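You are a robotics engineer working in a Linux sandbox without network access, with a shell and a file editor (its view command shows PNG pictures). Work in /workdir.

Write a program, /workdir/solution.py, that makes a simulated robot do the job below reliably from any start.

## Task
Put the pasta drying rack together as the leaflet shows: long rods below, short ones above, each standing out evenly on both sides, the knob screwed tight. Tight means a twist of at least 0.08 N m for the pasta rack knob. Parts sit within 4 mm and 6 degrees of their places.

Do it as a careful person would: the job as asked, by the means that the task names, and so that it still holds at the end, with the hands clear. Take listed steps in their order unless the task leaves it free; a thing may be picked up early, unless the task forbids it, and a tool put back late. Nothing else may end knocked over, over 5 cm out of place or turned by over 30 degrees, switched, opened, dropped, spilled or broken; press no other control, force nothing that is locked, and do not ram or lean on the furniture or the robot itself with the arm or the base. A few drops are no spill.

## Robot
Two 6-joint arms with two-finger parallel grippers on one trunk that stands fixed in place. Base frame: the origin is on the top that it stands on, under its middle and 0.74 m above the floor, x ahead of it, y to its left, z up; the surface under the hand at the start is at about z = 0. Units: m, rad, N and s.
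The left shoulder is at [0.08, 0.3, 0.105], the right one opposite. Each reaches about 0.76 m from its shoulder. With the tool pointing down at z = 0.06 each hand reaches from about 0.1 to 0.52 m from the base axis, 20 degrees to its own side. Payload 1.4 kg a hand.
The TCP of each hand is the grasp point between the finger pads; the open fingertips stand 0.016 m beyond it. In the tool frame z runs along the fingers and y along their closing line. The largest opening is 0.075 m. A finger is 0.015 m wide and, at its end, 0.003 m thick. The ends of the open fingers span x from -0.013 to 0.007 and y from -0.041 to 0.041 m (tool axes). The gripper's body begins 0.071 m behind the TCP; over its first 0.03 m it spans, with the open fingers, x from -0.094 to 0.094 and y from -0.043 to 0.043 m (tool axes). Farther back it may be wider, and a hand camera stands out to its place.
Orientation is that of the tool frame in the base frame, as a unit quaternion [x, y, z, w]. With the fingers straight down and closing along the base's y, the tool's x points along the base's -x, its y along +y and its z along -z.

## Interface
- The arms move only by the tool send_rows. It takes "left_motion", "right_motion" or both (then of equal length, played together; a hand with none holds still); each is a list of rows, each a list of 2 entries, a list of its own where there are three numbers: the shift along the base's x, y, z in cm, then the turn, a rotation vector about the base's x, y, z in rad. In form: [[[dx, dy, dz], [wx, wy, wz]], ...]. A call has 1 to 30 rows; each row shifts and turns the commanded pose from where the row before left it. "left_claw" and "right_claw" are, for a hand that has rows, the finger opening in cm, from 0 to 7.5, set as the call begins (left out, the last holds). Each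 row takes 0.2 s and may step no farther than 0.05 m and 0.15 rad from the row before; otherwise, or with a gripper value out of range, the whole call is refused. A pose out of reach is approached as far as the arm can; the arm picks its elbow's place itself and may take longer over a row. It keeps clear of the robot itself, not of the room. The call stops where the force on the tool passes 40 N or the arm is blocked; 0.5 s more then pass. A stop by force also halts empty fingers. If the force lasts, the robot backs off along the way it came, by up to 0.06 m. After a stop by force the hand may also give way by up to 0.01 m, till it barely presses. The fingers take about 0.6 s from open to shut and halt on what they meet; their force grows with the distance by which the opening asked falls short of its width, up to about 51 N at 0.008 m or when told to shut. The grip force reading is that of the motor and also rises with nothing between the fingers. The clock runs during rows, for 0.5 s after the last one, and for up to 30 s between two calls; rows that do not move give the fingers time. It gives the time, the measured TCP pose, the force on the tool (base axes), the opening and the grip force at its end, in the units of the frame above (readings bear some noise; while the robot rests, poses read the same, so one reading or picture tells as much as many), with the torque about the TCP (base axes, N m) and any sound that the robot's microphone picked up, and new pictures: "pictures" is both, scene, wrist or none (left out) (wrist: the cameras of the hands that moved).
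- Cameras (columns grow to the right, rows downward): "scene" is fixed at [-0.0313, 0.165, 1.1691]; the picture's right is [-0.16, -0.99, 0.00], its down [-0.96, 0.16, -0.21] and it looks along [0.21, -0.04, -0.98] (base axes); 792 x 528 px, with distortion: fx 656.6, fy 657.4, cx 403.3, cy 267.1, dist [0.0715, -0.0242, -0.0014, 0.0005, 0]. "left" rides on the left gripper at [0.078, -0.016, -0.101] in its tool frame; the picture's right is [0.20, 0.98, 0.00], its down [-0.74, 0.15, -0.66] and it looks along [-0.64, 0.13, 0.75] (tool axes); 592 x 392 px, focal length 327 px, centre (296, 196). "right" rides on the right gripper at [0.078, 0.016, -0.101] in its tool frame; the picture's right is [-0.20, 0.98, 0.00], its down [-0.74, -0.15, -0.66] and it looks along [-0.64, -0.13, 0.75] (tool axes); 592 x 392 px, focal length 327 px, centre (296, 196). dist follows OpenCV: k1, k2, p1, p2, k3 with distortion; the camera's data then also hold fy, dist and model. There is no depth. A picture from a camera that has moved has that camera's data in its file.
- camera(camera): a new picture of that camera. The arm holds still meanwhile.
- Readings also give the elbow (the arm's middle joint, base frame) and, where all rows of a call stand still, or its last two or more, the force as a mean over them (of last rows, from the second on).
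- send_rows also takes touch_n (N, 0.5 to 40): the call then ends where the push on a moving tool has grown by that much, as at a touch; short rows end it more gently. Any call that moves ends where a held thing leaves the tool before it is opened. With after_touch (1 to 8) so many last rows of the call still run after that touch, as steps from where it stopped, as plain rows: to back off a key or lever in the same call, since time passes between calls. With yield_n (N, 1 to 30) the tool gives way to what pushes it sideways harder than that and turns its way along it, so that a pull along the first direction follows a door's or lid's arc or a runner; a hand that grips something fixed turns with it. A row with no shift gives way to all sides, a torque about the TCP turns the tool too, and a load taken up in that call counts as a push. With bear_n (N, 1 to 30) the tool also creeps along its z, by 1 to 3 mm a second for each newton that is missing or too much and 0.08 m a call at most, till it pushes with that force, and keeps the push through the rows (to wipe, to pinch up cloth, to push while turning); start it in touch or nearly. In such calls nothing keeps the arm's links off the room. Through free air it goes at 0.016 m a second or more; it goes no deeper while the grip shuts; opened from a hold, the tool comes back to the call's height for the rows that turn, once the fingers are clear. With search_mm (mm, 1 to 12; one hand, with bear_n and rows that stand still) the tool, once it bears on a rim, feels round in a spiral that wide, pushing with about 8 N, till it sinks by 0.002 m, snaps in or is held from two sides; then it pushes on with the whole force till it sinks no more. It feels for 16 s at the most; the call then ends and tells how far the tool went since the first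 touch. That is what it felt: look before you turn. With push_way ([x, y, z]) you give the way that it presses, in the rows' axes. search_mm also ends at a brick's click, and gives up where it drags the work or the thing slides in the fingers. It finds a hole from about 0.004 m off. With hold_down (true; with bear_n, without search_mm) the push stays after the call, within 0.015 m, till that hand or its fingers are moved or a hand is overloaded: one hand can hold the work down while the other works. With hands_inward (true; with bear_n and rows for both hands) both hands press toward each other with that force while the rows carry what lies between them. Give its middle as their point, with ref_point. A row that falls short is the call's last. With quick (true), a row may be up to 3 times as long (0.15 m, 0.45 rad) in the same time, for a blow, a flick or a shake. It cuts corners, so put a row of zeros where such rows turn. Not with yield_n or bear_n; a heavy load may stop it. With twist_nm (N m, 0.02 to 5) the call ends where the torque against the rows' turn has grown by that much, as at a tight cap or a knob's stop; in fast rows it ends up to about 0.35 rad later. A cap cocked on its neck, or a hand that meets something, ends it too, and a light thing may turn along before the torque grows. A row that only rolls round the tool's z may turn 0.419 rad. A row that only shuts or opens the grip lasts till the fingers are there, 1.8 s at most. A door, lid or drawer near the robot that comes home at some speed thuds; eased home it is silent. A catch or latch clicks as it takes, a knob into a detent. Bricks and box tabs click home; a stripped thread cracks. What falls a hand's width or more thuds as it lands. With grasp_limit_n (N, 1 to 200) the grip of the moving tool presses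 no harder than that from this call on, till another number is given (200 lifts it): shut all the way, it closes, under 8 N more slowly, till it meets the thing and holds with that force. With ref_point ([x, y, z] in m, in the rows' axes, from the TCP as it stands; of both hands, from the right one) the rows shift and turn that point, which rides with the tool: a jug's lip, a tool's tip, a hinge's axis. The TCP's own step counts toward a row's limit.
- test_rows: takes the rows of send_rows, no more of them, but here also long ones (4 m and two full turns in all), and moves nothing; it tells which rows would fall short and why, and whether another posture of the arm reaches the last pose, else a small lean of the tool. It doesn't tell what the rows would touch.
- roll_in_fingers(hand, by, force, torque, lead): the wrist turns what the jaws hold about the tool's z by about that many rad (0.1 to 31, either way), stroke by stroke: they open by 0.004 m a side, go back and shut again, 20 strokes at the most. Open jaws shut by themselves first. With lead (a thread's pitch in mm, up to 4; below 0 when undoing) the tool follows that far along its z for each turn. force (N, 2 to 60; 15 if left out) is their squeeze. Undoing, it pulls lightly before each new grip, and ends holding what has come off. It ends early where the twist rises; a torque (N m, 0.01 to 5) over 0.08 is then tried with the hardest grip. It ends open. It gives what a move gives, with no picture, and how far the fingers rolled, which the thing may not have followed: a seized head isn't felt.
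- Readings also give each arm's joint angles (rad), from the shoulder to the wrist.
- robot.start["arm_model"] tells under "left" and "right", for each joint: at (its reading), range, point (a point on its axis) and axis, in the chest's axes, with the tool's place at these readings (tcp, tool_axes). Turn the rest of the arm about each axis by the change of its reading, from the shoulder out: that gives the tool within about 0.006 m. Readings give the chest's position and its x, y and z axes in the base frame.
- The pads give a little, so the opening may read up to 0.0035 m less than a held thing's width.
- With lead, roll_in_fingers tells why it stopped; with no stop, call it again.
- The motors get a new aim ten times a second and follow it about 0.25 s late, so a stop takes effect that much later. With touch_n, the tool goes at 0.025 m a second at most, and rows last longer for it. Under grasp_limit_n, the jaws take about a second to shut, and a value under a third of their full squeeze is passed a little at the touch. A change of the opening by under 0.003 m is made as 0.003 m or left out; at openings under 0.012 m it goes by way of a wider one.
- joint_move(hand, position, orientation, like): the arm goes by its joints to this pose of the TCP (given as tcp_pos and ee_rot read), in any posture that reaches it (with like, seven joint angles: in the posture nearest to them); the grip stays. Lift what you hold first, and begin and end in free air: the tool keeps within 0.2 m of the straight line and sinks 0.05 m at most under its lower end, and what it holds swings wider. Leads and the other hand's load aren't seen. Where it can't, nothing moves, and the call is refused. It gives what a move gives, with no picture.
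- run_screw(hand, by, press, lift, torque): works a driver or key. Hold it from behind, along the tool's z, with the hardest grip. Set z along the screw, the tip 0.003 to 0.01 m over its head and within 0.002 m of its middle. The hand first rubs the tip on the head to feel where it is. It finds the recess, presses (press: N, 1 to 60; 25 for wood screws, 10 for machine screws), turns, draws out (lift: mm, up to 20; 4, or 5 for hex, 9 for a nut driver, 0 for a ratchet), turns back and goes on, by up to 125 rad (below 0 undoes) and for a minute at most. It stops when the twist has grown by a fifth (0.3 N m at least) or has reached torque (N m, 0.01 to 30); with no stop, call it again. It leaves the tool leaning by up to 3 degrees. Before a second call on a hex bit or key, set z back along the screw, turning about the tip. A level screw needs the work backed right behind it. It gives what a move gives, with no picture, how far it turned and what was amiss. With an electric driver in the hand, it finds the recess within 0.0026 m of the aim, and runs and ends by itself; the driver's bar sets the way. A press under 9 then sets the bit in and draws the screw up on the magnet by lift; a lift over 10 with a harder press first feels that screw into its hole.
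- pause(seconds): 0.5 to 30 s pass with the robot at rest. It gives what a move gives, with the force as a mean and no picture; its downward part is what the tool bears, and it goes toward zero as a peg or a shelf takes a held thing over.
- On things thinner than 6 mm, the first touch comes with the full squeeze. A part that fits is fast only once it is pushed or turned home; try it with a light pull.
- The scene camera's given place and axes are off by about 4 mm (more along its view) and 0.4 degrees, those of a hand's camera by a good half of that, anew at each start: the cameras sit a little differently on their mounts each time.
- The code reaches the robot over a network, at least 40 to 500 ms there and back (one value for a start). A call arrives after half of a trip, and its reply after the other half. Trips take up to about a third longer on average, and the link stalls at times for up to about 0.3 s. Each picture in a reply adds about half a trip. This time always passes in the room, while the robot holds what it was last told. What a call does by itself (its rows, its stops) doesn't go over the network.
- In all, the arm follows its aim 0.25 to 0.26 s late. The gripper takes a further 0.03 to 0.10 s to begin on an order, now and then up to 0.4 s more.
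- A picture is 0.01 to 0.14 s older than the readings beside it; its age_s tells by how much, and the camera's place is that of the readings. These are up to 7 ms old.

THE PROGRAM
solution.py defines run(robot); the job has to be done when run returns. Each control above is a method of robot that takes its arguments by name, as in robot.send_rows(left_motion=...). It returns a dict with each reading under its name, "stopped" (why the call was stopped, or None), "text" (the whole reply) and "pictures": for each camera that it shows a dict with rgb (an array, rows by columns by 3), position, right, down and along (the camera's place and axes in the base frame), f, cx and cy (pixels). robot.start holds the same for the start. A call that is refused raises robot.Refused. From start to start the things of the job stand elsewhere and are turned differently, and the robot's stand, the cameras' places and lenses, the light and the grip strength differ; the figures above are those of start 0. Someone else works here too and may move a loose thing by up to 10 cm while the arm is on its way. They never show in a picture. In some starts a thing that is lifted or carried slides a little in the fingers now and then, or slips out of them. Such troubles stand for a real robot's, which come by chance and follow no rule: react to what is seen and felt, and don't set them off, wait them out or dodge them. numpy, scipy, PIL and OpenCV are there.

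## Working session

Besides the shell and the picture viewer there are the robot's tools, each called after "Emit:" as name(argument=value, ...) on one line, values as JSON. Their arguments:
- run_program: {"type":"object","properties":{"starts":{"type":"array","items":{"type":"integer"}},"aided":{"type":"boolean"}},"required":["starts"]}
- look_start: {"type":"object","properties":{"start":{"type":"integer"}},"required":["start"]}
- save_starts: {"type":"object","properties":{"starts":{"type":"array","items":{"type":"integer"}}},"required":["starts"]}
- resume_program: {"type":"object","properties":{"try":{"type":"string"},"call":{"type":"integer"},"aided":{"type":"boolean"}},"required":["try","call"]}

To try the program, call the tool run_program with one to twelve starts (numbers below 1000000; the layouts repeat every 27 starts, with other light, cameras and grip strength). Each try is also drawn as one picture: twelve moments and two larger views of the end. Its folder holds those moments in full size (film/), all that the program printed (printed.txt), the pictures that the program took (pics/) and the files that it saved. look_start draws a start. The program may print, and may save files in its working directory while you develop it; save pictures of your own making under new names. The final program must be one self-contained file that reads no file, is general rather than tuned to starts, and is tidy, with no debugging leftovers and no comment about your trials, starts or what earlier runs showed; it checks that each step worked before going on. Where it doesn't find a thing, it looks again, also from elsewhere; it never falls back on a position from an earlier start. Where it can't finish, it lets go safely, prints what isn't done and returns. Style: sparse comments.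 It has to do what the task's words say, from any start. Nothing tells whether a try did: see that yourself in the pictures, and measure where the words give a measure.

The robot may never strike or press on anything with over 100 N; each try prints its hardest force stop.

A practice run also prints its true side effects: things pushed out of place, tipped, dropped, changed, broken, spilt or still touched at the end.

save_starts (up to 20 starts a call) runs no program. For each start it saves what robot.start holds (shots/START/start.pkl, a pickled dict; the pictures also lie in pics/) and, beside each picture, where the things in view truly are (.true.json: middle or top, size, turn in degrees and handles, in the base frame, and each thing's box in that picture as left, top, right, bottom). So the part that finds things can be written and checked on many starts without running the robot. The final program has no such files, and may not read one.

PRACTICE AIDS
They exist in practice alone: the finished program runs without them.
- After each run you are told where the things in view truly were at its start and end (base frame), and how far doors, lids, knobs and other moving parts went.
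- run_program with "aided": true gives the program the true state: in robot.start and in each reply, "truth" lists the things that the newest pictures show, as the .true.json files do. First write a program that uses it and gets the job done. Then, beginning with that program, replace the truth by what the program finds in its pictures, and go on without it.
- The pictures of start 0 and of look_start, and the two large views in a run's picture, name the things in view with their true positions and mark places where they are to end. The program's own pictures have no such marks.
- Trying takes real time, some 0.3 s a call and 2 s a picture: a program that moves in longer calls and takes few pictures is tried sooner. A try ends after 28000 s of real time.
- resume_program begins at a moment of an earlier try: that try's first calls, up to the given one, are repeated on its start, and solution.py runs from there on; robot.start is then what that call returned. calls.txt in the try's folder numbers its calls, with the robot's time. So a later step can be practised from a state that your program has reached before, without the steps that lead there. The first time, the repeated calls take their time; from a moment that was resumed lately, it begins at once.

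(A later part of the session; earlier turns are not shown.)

View /workdir/dev/v.png

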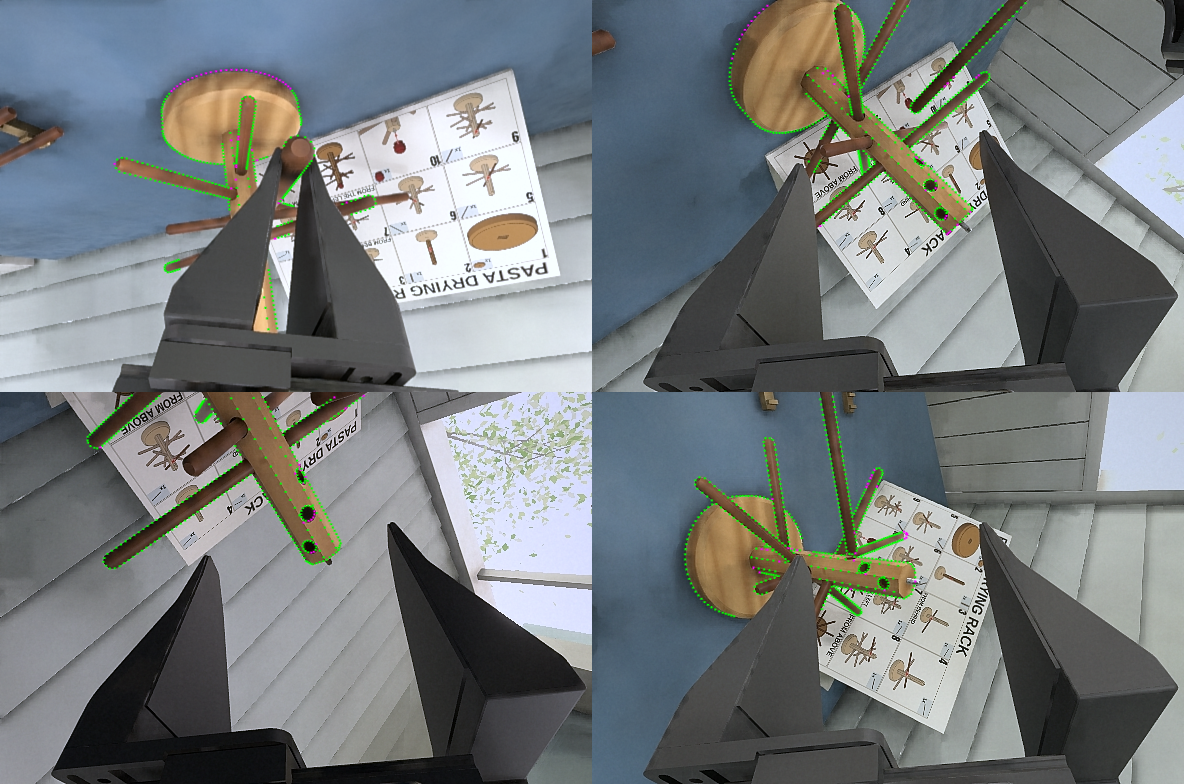

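```bash
cd /workdir && ls dev dev/src && wc -l dev/src/*.py && cat dev/mk.sh && cat dev/src/a*.py dev/src/b*.py
```

```text
dev:
at.py
base0.py
dry.py
errfit.py
errfit2.py
footfeat.py
harness.py
lib.py
m0.png
m1.png
m2.png
m3.png
m4.png
meas.pkl
mk.sh
mont.py
moves.py
ov.py
sb.sh
show.py
slips.py
src
src_v0
src_v1
src_v2
sub.py
survey.py
t1.py
t10.py
t11.py
t12.py
t13.py
t14.py
t15.py
t16.py
t17.py
t18.py
t19.py
t2.py
t20.py
t21.py
t22.py
t23.py
t24.py
t25.py
t26.py
t27.py
t28.py
t29.py
t3.py
t30.py
t31.py
t32.py
t33.py
t34.py
t35.py
t36.py
t37.py
t38.py
t39.py
t4.py
t5.py
t6.py
t7.py
t8.py
t9.py
v.png
viewlog.py
x1.py
x10.py
x11.py
x2.py
x3.py
x4.py
x5.py
x6.py
x7.py
x8.py
x9.py

dev/src:
a_geometry.py
b_shapes.py
c_belief.py
d_vision.py
e_arm.py
f_cell.py
g_survey.py
h_hands.py
i_job.py
  180 dev/src/a_geometry.py
  257 dev/src/b_shapes.py
  187 dev/src/c_belief.py
  318 dev/src/d_vision.py
  124 dev/src/e_arm.py
  256 dev/src/f_cell.py
  158 dev/src/g_survey.py
  227 dev/src/h_hands.py
  288 dev/src/i_job.py
 1995 total
#!/bin/bash
cd /workdir; cat dev/src/*.py dev/harness.py $1 > solution.py; python -m pyflakes solution.py 2>/dev/null | grep -v "_time\|_tb\|redefinition" ; python -c "import solution"
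"""Assembles the pasta drying rack: post into the foot, seven rods from the bottom up, knob on top.

The arms' readings are some degrees off, so the program keeps one Gaussian belief over the arms' errors and the
parts' poses and refines it by fitting the parts' outlines to the edges in every picture.
"""
import itertools
from collections import namedtuple
from functools import cache

import cv2
import numpy as np
from scipy.linalg import block_diag
from scipy.spatial.transform import Rotation

MM = 1e-3
DEG = np.pi / 180
EX, EY, EZ = np.eye(3)
X, Y, Z = range(3)
norm = np.linalg.norm


class Setback(Exception):
    """A step did not work out; it may be tried again."""


# ---------------------------------------------------------------- geometry (poses are 4 x 4, or stacks of them)

def spin(vector):
    return Rotation.from_rotvec(vector).as_matrix() if np.ndim(vector) > 1 else cv2.Rodrigues(np.array(vector, float))[0]


def spin_of(T):
    return Rotation.from_matrix(T[..., :3, :3]).as_rotvec()


def frame(R, p=np.zeros(3)):
    T = np.zeros(np.broadcast_shapes(R.shape[:-2], np.shape(p)[:-1]) + (4, 4))
    T[..., :3, :3], T[..., :3, 3], T[..., 3, 3] = R, p, 1
    return T


def shift(p):
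    return frame(np.eye(3), p)


def slide(axis, distance):
    return shift(np.multiply.outer(distance, np.eye(3)[axis]))


def turn(axis, angle):
    T = shift(np.zeros(np.shape(angle) + (3,)))
    i, j = (axis + 1) % 3, (axis + 2) % 3
    T[..., i, i] = T[..., j, j] = np.cos(angle)
    T[..., j, i], T[..., i, j] = np.sin(angle), -np.sin(angle)
    return T


def about(point, T):
    return shift(point) @ T @ shift(-point)


def inverse(T):
    R = T[..., :3, :3].swapaxes(-1, -2)
    return frame(R, -(R @ T[..., :3, 3:])[..., 0])


def carry(T, points):
    return np.asarray(points) @ T[..., :3, :3].swapaxes(-1, -2) + (T[..., None, :3, 3] if np.ndim(points) > 1 else T[..., :3, 3])


def unit(v):
    return v / (norm(v, axis=-1, keepdims=True) + 1e-12)


def wrap(angle, period=2 * np.pi):
    return (angle + period / 2) % period - period / 2


def ramp(x, zero, one):
    return np.clip((x - zero) / (one - zero), 0, 1)


def bearing(v):
    return np.arctan2(v[..., 1], v[..., 0])


def swing(a, b):
    """The shortest rotation vector that takes direction a to b."""
    axis = np.cross(a, b)
    return unit(axis) * np.arctan2(norm(axis, axis=-1), np.sum(a * b, -1))[..., None]


def gap(A, B):
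    trace = np.sum(A[..., :3, :3] * B[..., :3, :3], (-1, -2))
    return norm((B - A)[..., :3, 3], axis=-1), np.arccos(np.clip((trace - 1) / 2, -1, 1))


def line(A, B):
    far, wide = gap(A, B)
    t = np.linspace(0, 1, int(far / 0.005 + wide / 0.03) + 2)[:, None]
    return frame(spin(spin_of(B @ inverse(A)) * t) @ A[:3, :3], A[:3, 3] + (B - A)[:3, 3] * t)


# ---------------------------------------------------------------- kinematics

SIDES = {'left': 1, 'right': -1}
UPPER_ARM, FOREARM, FOREARM_BEND, WRIST_LINK = 0.264, np.hypot(0.06, 0.245), np.arctan2(0.06, 0.245), 0.074
JOINT_AXES = [Z, Y, Y, Y, X, Z]
LINKS = shift([(0.02, 0, 0), (0, 0, UPPER_ARM), (-0.06, 0, 0.245), (0, 0, WRIST_LINK), (0, 0, 0), (0.044, 0, 0.1663)])
JOINT_LOW = np.array([-2.5, -1.5359, 0.035, -1.5359, -1.5359, -2.059])
JOINT_HIGH = np.array([2.5, 2.059, 3.054, 1.5359, 1.5359, 2.059])
LINK_WEIGHT = np.array([0, 14, 10, 4.5, 4, 6])


def shoulder(side):
    return np.array([0.06, 0.3 * side, 0.105])


def chain(side, q):
    """The poses of the six links and of the tool."""
    poses, T = [], shift(shoulder(side))
    for i, axis in enumerate(JOINT_AXES):
        poses.append(T @ turn(axis, q[..., i]))
        T = poses[-1] @ LINKS[i]
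    return np.array(poses + [T])


def joints_for(side, T):
    w = carry(T, -LINKS[5, :3, 3]) - shoulder(side)
    M = turn(Z, -bearing(w)) @ T
    pitch = np.arctan2(M[..., 0, 2], M[..., 2, 2]) % (2 * np.pi)
    out, up = norm(w[..., :2], axis=-1) - 0.02 - WRIST_LINK * np.sin(pitch), w[..., 2] - WRIST_LINK * np.cos(pitch)
    bend = np.arccos(np.clip((out ** 2 + up ** 2 - UPPER_ARM ** 2 - FOREARM ** 2) / (2 * UPPER_ARM * FOREARM), -1, 1))
    lift = np.arctan2(out, up) - np.arctan2(FOREARM * np.sin(bend), UPPER_ARM + FOREARM * np.cos(bend))
    elbow = bend + FOREARM_BEND
    return np.stack([bearing(w), lift, elbow, pitch - lift - elbow, -np.arcsin(np.clip(M[..., 1, 2], -1, 1)),
                     np.arctan2(M[..., 1, 0], M[..., 1, 1])], -1)


def joint_room(q):
    """How far the posture is from the joints' ends, a stretched arm, a folded wrist and a wrist over the shoulder."""
    low = np.maximum(JOINT_LOW, [-1.7, -1.3, FOREARM_BEND + 0.2, -2, -1.42, -3])
    high = np.minimum(JOINT_HIGH, [1.7, 2, 2.85, 2, 1.42, 3])
    pitches = np.cumsum(q[..., 1:4], -1) - [0, FOREARM_BEND, 0]
    out = np.sin(pitches) @ [UPPER_ARM, FOREARM, WRIST_LINK]
    return np.min([np.minimum(q - low, high - q).min(-1), 4 * (out - 0.03), pitches[..., 2] - 0.4], 0)


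def screws(side, q):
    """The tool's world twist for each joint, as columns."""
    links = chain(side, q)[:6]
    axes = links[range(6), :3, JOINT_AXES]
    return np.vstack([np.cross(links[:, :3, 3], axes).T, axes.T])


def weight_torques(side, q):
    links = chain(side, q)
    points, axes = links[:6, :3, 3], links[range(6), :3, JOINT_AXES]
    centres = (points + np.vstack([points[1:], carry(links[5], [0.02, 0, 0.16])])) / 2
    moment = np.cumsum((LINK_WEIGHT[:, None] * centres)[::-1], 0)[::-1]
    lever = moment - np.cumsum(LINK_WEIGHT[::-1])[::-1, None] * points
    return axes[:, 1] * lever[:, 0] - axes[:, 0] * lever[:, 1]


def read_joints(name, reply):
    """The joint angles in a reply, sharpened by its reading of the tool's pose."""
    side = SIDES[name]
    q = (reply[name + '_joint angles'] - np.pi / 2 * np.eye(7)[5])[[0, 1, 3, 4, 5, 6]] * [-side, 1, 1, 1, -side, -side]
    T = chain(side, q)[6]
    off = inverse(T) @ frame(Rotation.from_quat(reply[name + '_ee_rot']).as_matrix(), reply[name + '_tcp_pos'])
    trust = np.array([8, 8, 8, 0.8, 0.8, 0.8])
    J = trust[:, None] * np.linalg.solve(twists(T), screws(side, q))
    return q + np.linalg.solve(J.T @ J + np.eye(6), J.T @ (trust * np.r_[off[:3, 3], spin_of(off)]))


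def camera_mount(side):
    along, right = unit(np.array([-0.6431, 0.1332 * side, 0.7542])), unit(np.array([0.1332 * side, 0.6431, 0]))
    return frame(np.array([right, np.cross(along, right), along]).T, (0.078, -0.0161 * side, -0.1008))


# ---------------------------------------------------------------- the parts' shapes, each about its own z

FOOT_RADIUS, FOOT_HEIGHT = 0.085, 0.03
SOCKET = (0.012, 0.008)
POST_FLAT, POST_LENGTH, TENON_LENGTH, STUD_LENGTH = 0.017, 0.235, 0.021, 0.014
THREAD_DEPTH = 0.008  # the knob slides so far down the stud before it has to be turned
HOLE_RADIUS = 0.0062
HOLES = [slide(Z, 0.0552 + 0.027 * i) @ turn(Z, 45 * i * DEG) @ turn(Y, np.pi / 2) for i in range(7)]
ROD_RADIUS, LONG, SHORT = 0.006, 0.30, 0.22
REST_HEIGHT, REST_PITCH = 0.018, 0.046
KNOB_RADIUS, KNOB_WAIST = 0.016, 0.017
KNOB_HEAD = [(0.0118, 0.005), (0.0158, 0.01), (0.0159, 0.024), (0.0112, 0.0307)]
KNOB_NECK = [(0.0129, 0), (0.0118, 0.005)]
ALL_ROUND = turn(Z, np.arange(0, 360, 15) * DEG)
OUTLINE, HOLE_RIM, CREASE = range(3)


def ring(radius, z, n=48, phase=0.0):
    a = phase + np.arange(n) * 2 * np.pi / n
    return np.c_[radius * np.cos(a), radius * np.sin(a), np.full(n, z)]


def lathe(profile, n=48, phase=0.0):
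    return np.vstack([ring(r, z, n, phase) for r, z in profile])


def on_axis(*heights):
    return np.outer(heights, EZ)


def rectangle(a, b, z):
    return np.array([[a, b, z], [-a, b, z], [-a, -b, z], [a, -b, z]])


def lattice(*values):
    return np.array(list(itertools.product(*values)), float)


def loop(corners, kind):
    return corners, np.roll(corners, -1, 0), kind


def weighted(*groups):
    return np.vstack([np.c_[points, np.full(len(points), w / len(points))] for points, w in groups])


def box_distance(points, low, high):
    return norm(points - np.clip(points, low, high), axis=-1)


class Shape:
    """What a part looks like and how it can be held.

    solids: corners of its convex pieces. probes: places that show (+) or don't show (-) its colour.
    restings, yaws: how it can lie on the table. symmetries: turns that change nothing.
    holds: poses of a hand on it, of which only the firm ones do for fitting it. jaws: the opening before and in a hold.
    """

    restings, yaws, symmetries, firm = [np.eye(4)], [0], turn(Z, np.array([0, np.pi])), True

    def __init__(self, colour, solids, probes, width=0.0, weight=0.0):
        self.colour, self.solids, self.probes, self.width, self.weight = colour, solids, probes, width, weight
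        self.jaws = width + 0.026, 0
        self.drums = [(norm(s[:, :2], axis=1).max(), s[:, 2].min(), s[:, 2].max()) for s in solids]
        self.middle = solids[0].mean(0)
        self.balls = np.array([[0, 0, z, r] for r, low, high in self.drums
                               for z in np.linspace(low + 0.6 * r, high - 0.6 * r, int((high - low) / 0.018) + 1)])

    def marks(self, eye):
        """Edges on the first solid's faces, as seen from eye."""
        return []

    def distance(self, points):
        flat = np.stack([norm(points[..., :2], axis=-1), points[..., 2]], -1)
        return np.min([box_distance(flat, (0, low), (r, high)) for r, low, high in self.drums], 0)

    def lying(self, height):
        return slide(Z, height) @ turn(Y, np.pi / 2) @ shift(-self.middle)

    def set_holds(self, places, leans, depths, cost, rolls=(0,)):
        """Holds across the axis: at places along it (mm), leaning (degrees), with the axis so far beyond the TCP (mm)."""
        place, lean, depth, roll, flip = (lattice(places, leans, depths, rolls, (0, 180)) * [MM, DEG, MM, DEG, DEG]).T
        holds = slide(Z, place) @ turn(Z, roll) @ turn(Y, np.pi / 2 + lean) @ turn(Z, flip) @ slide(Z, -depth)
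        fits = (self.distance(carry(holds, HAND_BALLS[:, :3])) - HAND_BALLS[:, 3]).min(1) > 0.004
        self.holds, self.costs = holds[fits], (cost(place, lean) + 40 * (depth - depth.min()))[fits]


class Foot(Shape):
    def __init__(self):
        body = lathe([(FOOT_RADIUS, 0), (FOOT_RADIUS, FOOT_HEIGHT - 0.005), (FOOT_RADIUS - 0.005, FOOT_HEIGHT)], 96)
        probes = weighted((lathe([(r, FOOT_HEIGHT) for r in (0.04, 0.062, 0.072, 0.079)], 12), 1),
                          (lathe([(r, 0.018) for r in (0.091, 0.1)], 12), -0.7))
        super().__init__('wood', [body], probes)
        lean = np.array([-15, 0, 15]) * DEG
        self.holds = slide(Z, FOOT_HEIGHT) @ turn(Y, np.pi - lean) @ shift([0.003, 0, -0.006])  # fingertips in the socket
        self.costs, self.jaws = abs(lean), (0, 0.007)

    def marks(self, eye):
        return [loop(rectangle(*SOCKET, FOOT_HEIGHT), HOLE_RIM)]


class Post(Shape):
    def __init__(self):
        corner = POST_FLAT / np.cos(np.pi / 8)
        body = lathe([(corner, 0), (corner, POST_LENGTH)], 8, np.pi / 8)
        tenon = np.vstack([rectangle(*SOCKET, 0), rectangle(*SOCKET, -TENON_LENGTH)])
        along = np.linspace(0, POST_LENGTH - 0.005, 10)
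        probes = weighted((lathe([(0.011, z) for z in along], 4), 1), (lathe([(0.032, z) for z in along], 8), -0.7),
                          (on_axis(-TENON_LENGTH - 0.01, POST_LENGTH + 0.012), -0.15))
        super().__init__('wood', [body, tenon], probes, 2 * POST_FLAT, 1.4)
        self.restings, self.yaws = self.lying(POST_FLAT) @ turn(Z, np.arange(4) * np.pi / 4), np.arange(0, 360, 6) * DEG
        self.set_holds((115, 145, 175, 210), (-25, 0, 12, 28, 42), (3, 9), rolls=range(0, 180, 15),
                       cost=lambda place, lean: 3 * (place - 0.115) + 0.1 * abs(lean))
        self.firm = abs(wrap(bearing(self.holds[:, :3, 1]), np.pi / 4)) < DEG

    def lookalikes(self, T):
        return [T @ about(self.middle, turn(X, end) @ turn(Z, roll * np.pi / 4)) for end in (0, np.pi) for roll in range(4)]

    def marks(self, eye):
        def faces(i):
            return eye[0] * np.cos(i * np.pi / 4) + eye[1] * np.sin(i * np.pi / 4) - POST_FLAT

        edges = []
        for (i, hole), side in itertools.product(enumerate(HOLES), (1, -1)):
            if faces(i + 2 - 2 * side) > 0.3 * norm(eye - hole[:3, 3]):
                edges.append(loop(carry(hole, ring(HOLE_RADIUS, side * POST_FLAT, 24)), HOLE_RIM))
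        for i in range(8):
            if min(faces(i), faces(i + 1)) > 0.3 * norm(eye[:2]):
                edges.append((self.solids[0][[i]], self.solids[0][[i + 8]], CREASE))
        return edges


class Rod(Shape):
    def __init__(self, length):
        self.half = h = length / 2
        body = lathe([(0.0035, -h), (ROD_RADIUS, 0.004 - h), (ROD_RADIUS, h - 0.004), (0.0035, h)], 24)
        along = np.linspace(0.004 - h, h - 0.004, 16)
        probes = weighted((on_axis(*along), 1), (lathe([(0.015, z) for z in along[::3]], 4), -0.6),
                          (on_axis(*(s * (h + d) for s in (1, -1) for d in (0.005, 0.015, 0.03))), -0.5))
        super().__init__('rod', [body], probes, 2 * ROD_RADIUS, 0.8 * length)
        self.restings, self.yaws = [self.lying(ROD_RADIUS)], np.arange(0, 180, 3) * DEG
        self.symmetries = np.concatenate([ALL_ROUND, ALL_ROUND @ turn(X, np.pi)])
        self.set_holds(-np.linspace(48, h / MM - 16, 5), (-42, -28, -14, 0, 14, 28, 42), (3, 11),
                       cost=lambda place, lean: 0.5 * abs(place) + 0.2 * abs(lean))

    def lookalikes(self, T):
        return [T]


class Knob(Shape):
    def __init__(self):
        rays = unit(np.delete(lattice(*[(-1, 0, 1)] * 3), 13, 0))
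        probes = weighted((0.012 * rays + KNOB_WAIST * EZ, 1.1), (0.027 * rays + KNOB_WAIST * EZ, -0.8))
        super().__init__('red', [lathe(KNOB_HEAD, 32), lathe(KNOB_NECK, 32)], probes, 2 * KNOB_RADIUS, 0.2)
        self.restings, self.symmetries = [np.eye(4), self.lying(KNOB_RADIUS)], ALL_ROUND
        self.set_holds([KNOB_WAIST / MM], (5, 15, 25, 35, 45, 47, 52, 60, 75, 90), [1], cost=lambda place, lean: 0 * lean)

    def lookalikes(self, T):
        turns = [np.eye(4), turn(X, np.pi), *ALL_ROUND[::2] @ turn(Y, np.pi / 2)]
        return [shift(carry(T, self.middle)) @ R @ shift(-self.middle) for R in turns]


class Leaflet:
    """A board that leans back along x from its lower edge."""

    colour, drums, middle = 'paper', [], np.zeros(3)
    restings, yaws = [np.eye(4)], np.arange(-44, 45, 4) * DEG
    board = turn(Y, 35 * DEG)
    solids = [carry(board, lattice([0], [-0.21, 0.21], [0, 0.325]))]
    across = np.linspace(-0.2, 0.2, 11)
    probes = weighted((carry(board, lattice([0], across, [0.012, 0.03, 0.07, 0.12, 0.2, 0.3])), 0.7),
                      (carry(board, lattice([0], [-0.2, 0.2], [0.015, 0.04, 0.07, 0.1])), 0.3),
                      (carry(board, lattice([0], [-0.25, -0.222, 0.222, 0.25], [0.015, 0.04, 0.07])), -0.3),
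                      (lattice([-0.01, -0.03, -0.06], across, [0]), -0.7))

    def distance(self, points):
        return box_distance(carry(inverse(self.board), points), (0, -0.21, 0), (0.2, 0.21, 0.325)) - 0.006


class Rest:
    """The bars that a row of rods lies on. It is found by those rods; they point along x, the second over the origin."""

    colour, drums, middle = 'rod', [], np.zeros(3)
    restings, yaws = [np.eye(4)], np.arange(0, 180, 3) * DEG

    def __init__(self, length, count):
        rod, self.span, self.sides = Rod(length), 0.3 * length, np.array([-1.5, count - 1.5]) * REST_PITCH
        self.seats = slide(Y, (np.arange(count) - 1) * REST_PITCH) @ rod.lying(REST_HEIGHT)
        self.probes = np.vstack(place_balls(self.seats, rod.probes)) / [1, 1, 1, count]
        self.solids = [lattice([-self.span - 0.01, self.span + 0.01], self.sides, [0, REST_HEIGHT])]

    def distance(self, points):
        folded = np.where([True, False, False], abs(points), points)
        bars = box_distance(folded, (self.span - 0.008, self.sides[0], 0), (self.span + 0.008, self.sides[1], REST_HEIGHT))
        return np.minimum(bars, box_distance(folded - EY * self.sides.mean(), (0, -0.009, 0), (self.span, 0.009, 0.0045)))


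def hits_drum(eye, points, drum, margin):
    """Whether the sight lines from eye to the points pass through a cylinder about z."""
    radius, low, high = drum
    d = points - eye
    a, b = np.sum(d[..., :2] ** 2, -1) + 1e-12, np.sum((d * eye)[..., :2], -1)
    square = b * b - a * (np.sum(eye[..., :2] ** 2, -1) - (radius + margin) ** 2)
    root = np.sqrt(np.maximum(square, 0))
    ends = [(z - eye[..., 2]) / (d[..., 2] + 1e-12) for z in (low - margin, high + margin)]
    enter, leave = np.maximum((-b - root) / a, np.minimum(*ends)), np.minimum((-b + root) / a, np.maximum(*ends))
    return (square > 0) & (np.maximum(enter, 0) < np.minimum(leave, 1))


# ---------------------------------------------------------------- the robot's shape

FINGER = np.array([[8, 0, 17], [-8.3, 0.1, 10.8], [6.4, 2.7, 15.1], [4.2, 0.3, -4.3], [8.6, 7.3, -13.7],
                   [2.7, 3.1, -52.6], [-70.6, 2.9, -63.1], [7.7, 27.6, -59.3], [-14, 24, -78], [-16, 0, -74.4]]) * MM
SLIDER = lattice([-14], [-37, 22], [-55, -80]) * MM
RAIL = lattice([-14], [-46, 46], [-59, -80]) * MM
OPEN = 0.075

# Balls (x, y, z, radius) that wrap a finger, the hand and, by their number in the chain, the links.
FINGER_BALLS = np.array([[3, 2, 11, 5], [-5, 2, 8, 5], [-4, 3, -4, 9], [-1, 6, -21, 10], [-21, 4, -22, 10],
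                         [-4, 11, -44, 14], [-28, 7, -42, 12], [-48, 4, -49, 9]]) * MM
HAND_BALLS = np.vstack([lattice([-12, -44, -76], [-28, 28], [-77], [21]),
                        [[84, 0, -108, 28], [45, 0, -112, 16], [12, 0, -115, 14]]]) * MM
LINK_BALLS = [(5, np.array([[0, 0, 48, 34], [0, 0, 0, 37]]) * MM),
              (3, np.array([[-62, 0, 74, 42], [0, 0, 0, 46]]) * MM),
              (2, np.array([[-60, 0, z, 38] for z in (195, 145, 95, 45)]) * MM),
              (1, np.array([[0, 0, 264, 55], [0, 0, 200, 43], [0, 0, 140, 43], [0, 0, 75, 43], [0, 0, 0, 56]]) * MM),
              (0, np.array([[0, 0, -65, 54]]) * MM)]
FINGER_END, HAND_END, WRIST_END, FOREARM_END, ARM_END = 16, 25, 29, 33, 39
NO_BALLS = np.zeros((0, 4))
ARM_COLUMN = np.array([[0, 0, -65, 54], [15, 0, 0, 60], [0, 0, 70, 70], [0, 0, 140, 85], [20, 0, 220, 110], [40, 0, 330, 140]]) * MM
MAST = np.array([[0, 0, 30, 56], [0, 0, 70, 40], *([-z / 10, 0, z, 30] for z in range(110, 800, 40))]) * MM
BODY = np.vstack([MAST, lattice([60], [-370, -230, 230, 370], [30], [53]) * MM])


def gripper_solids(opening):
    finger = FINGER + EY * opening / 2
    return [piece * [1, s, 1] for piece in (finger[:7], finger[4:]) for s in (1, -1)] + [SLIDER + EY * opening / 2, RAIL]


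def place_balls(T, balls):
    centres = carry(T, balls[..., :3])
    return np.concatenate([centres, np.broadcast_to(balls[..., 3:], centres[..., :1].shape)], -1)


def ball_gaps(a, b):
    """For each ball of a, the gap to the nearest of b."""
    p, q = a[..., :3], b[..., :3].swapaxes(-1, -2)
    apart = np.sum(p * p, -1, keepdims=True) + np.sum(q * q, -2, keepdims=True) - 2 * p @ q
    return (np.sqrt(abs(apart)) - b[..., None, :, 3]).min(-1, initial=1.0) - a[..., 3]


def arm_balls(links, opening):
    finger = FINGER_BALLS + [0, opening / 2, 0, 0]
    hand = np.vstack([finger, finger * [1, -1, 1, 1], HAND_BALLS])
    return np.concatenate([place_balls(links[i], balls) for i, balls in [(6, hand)] + LINK_BALLS], -2)
```

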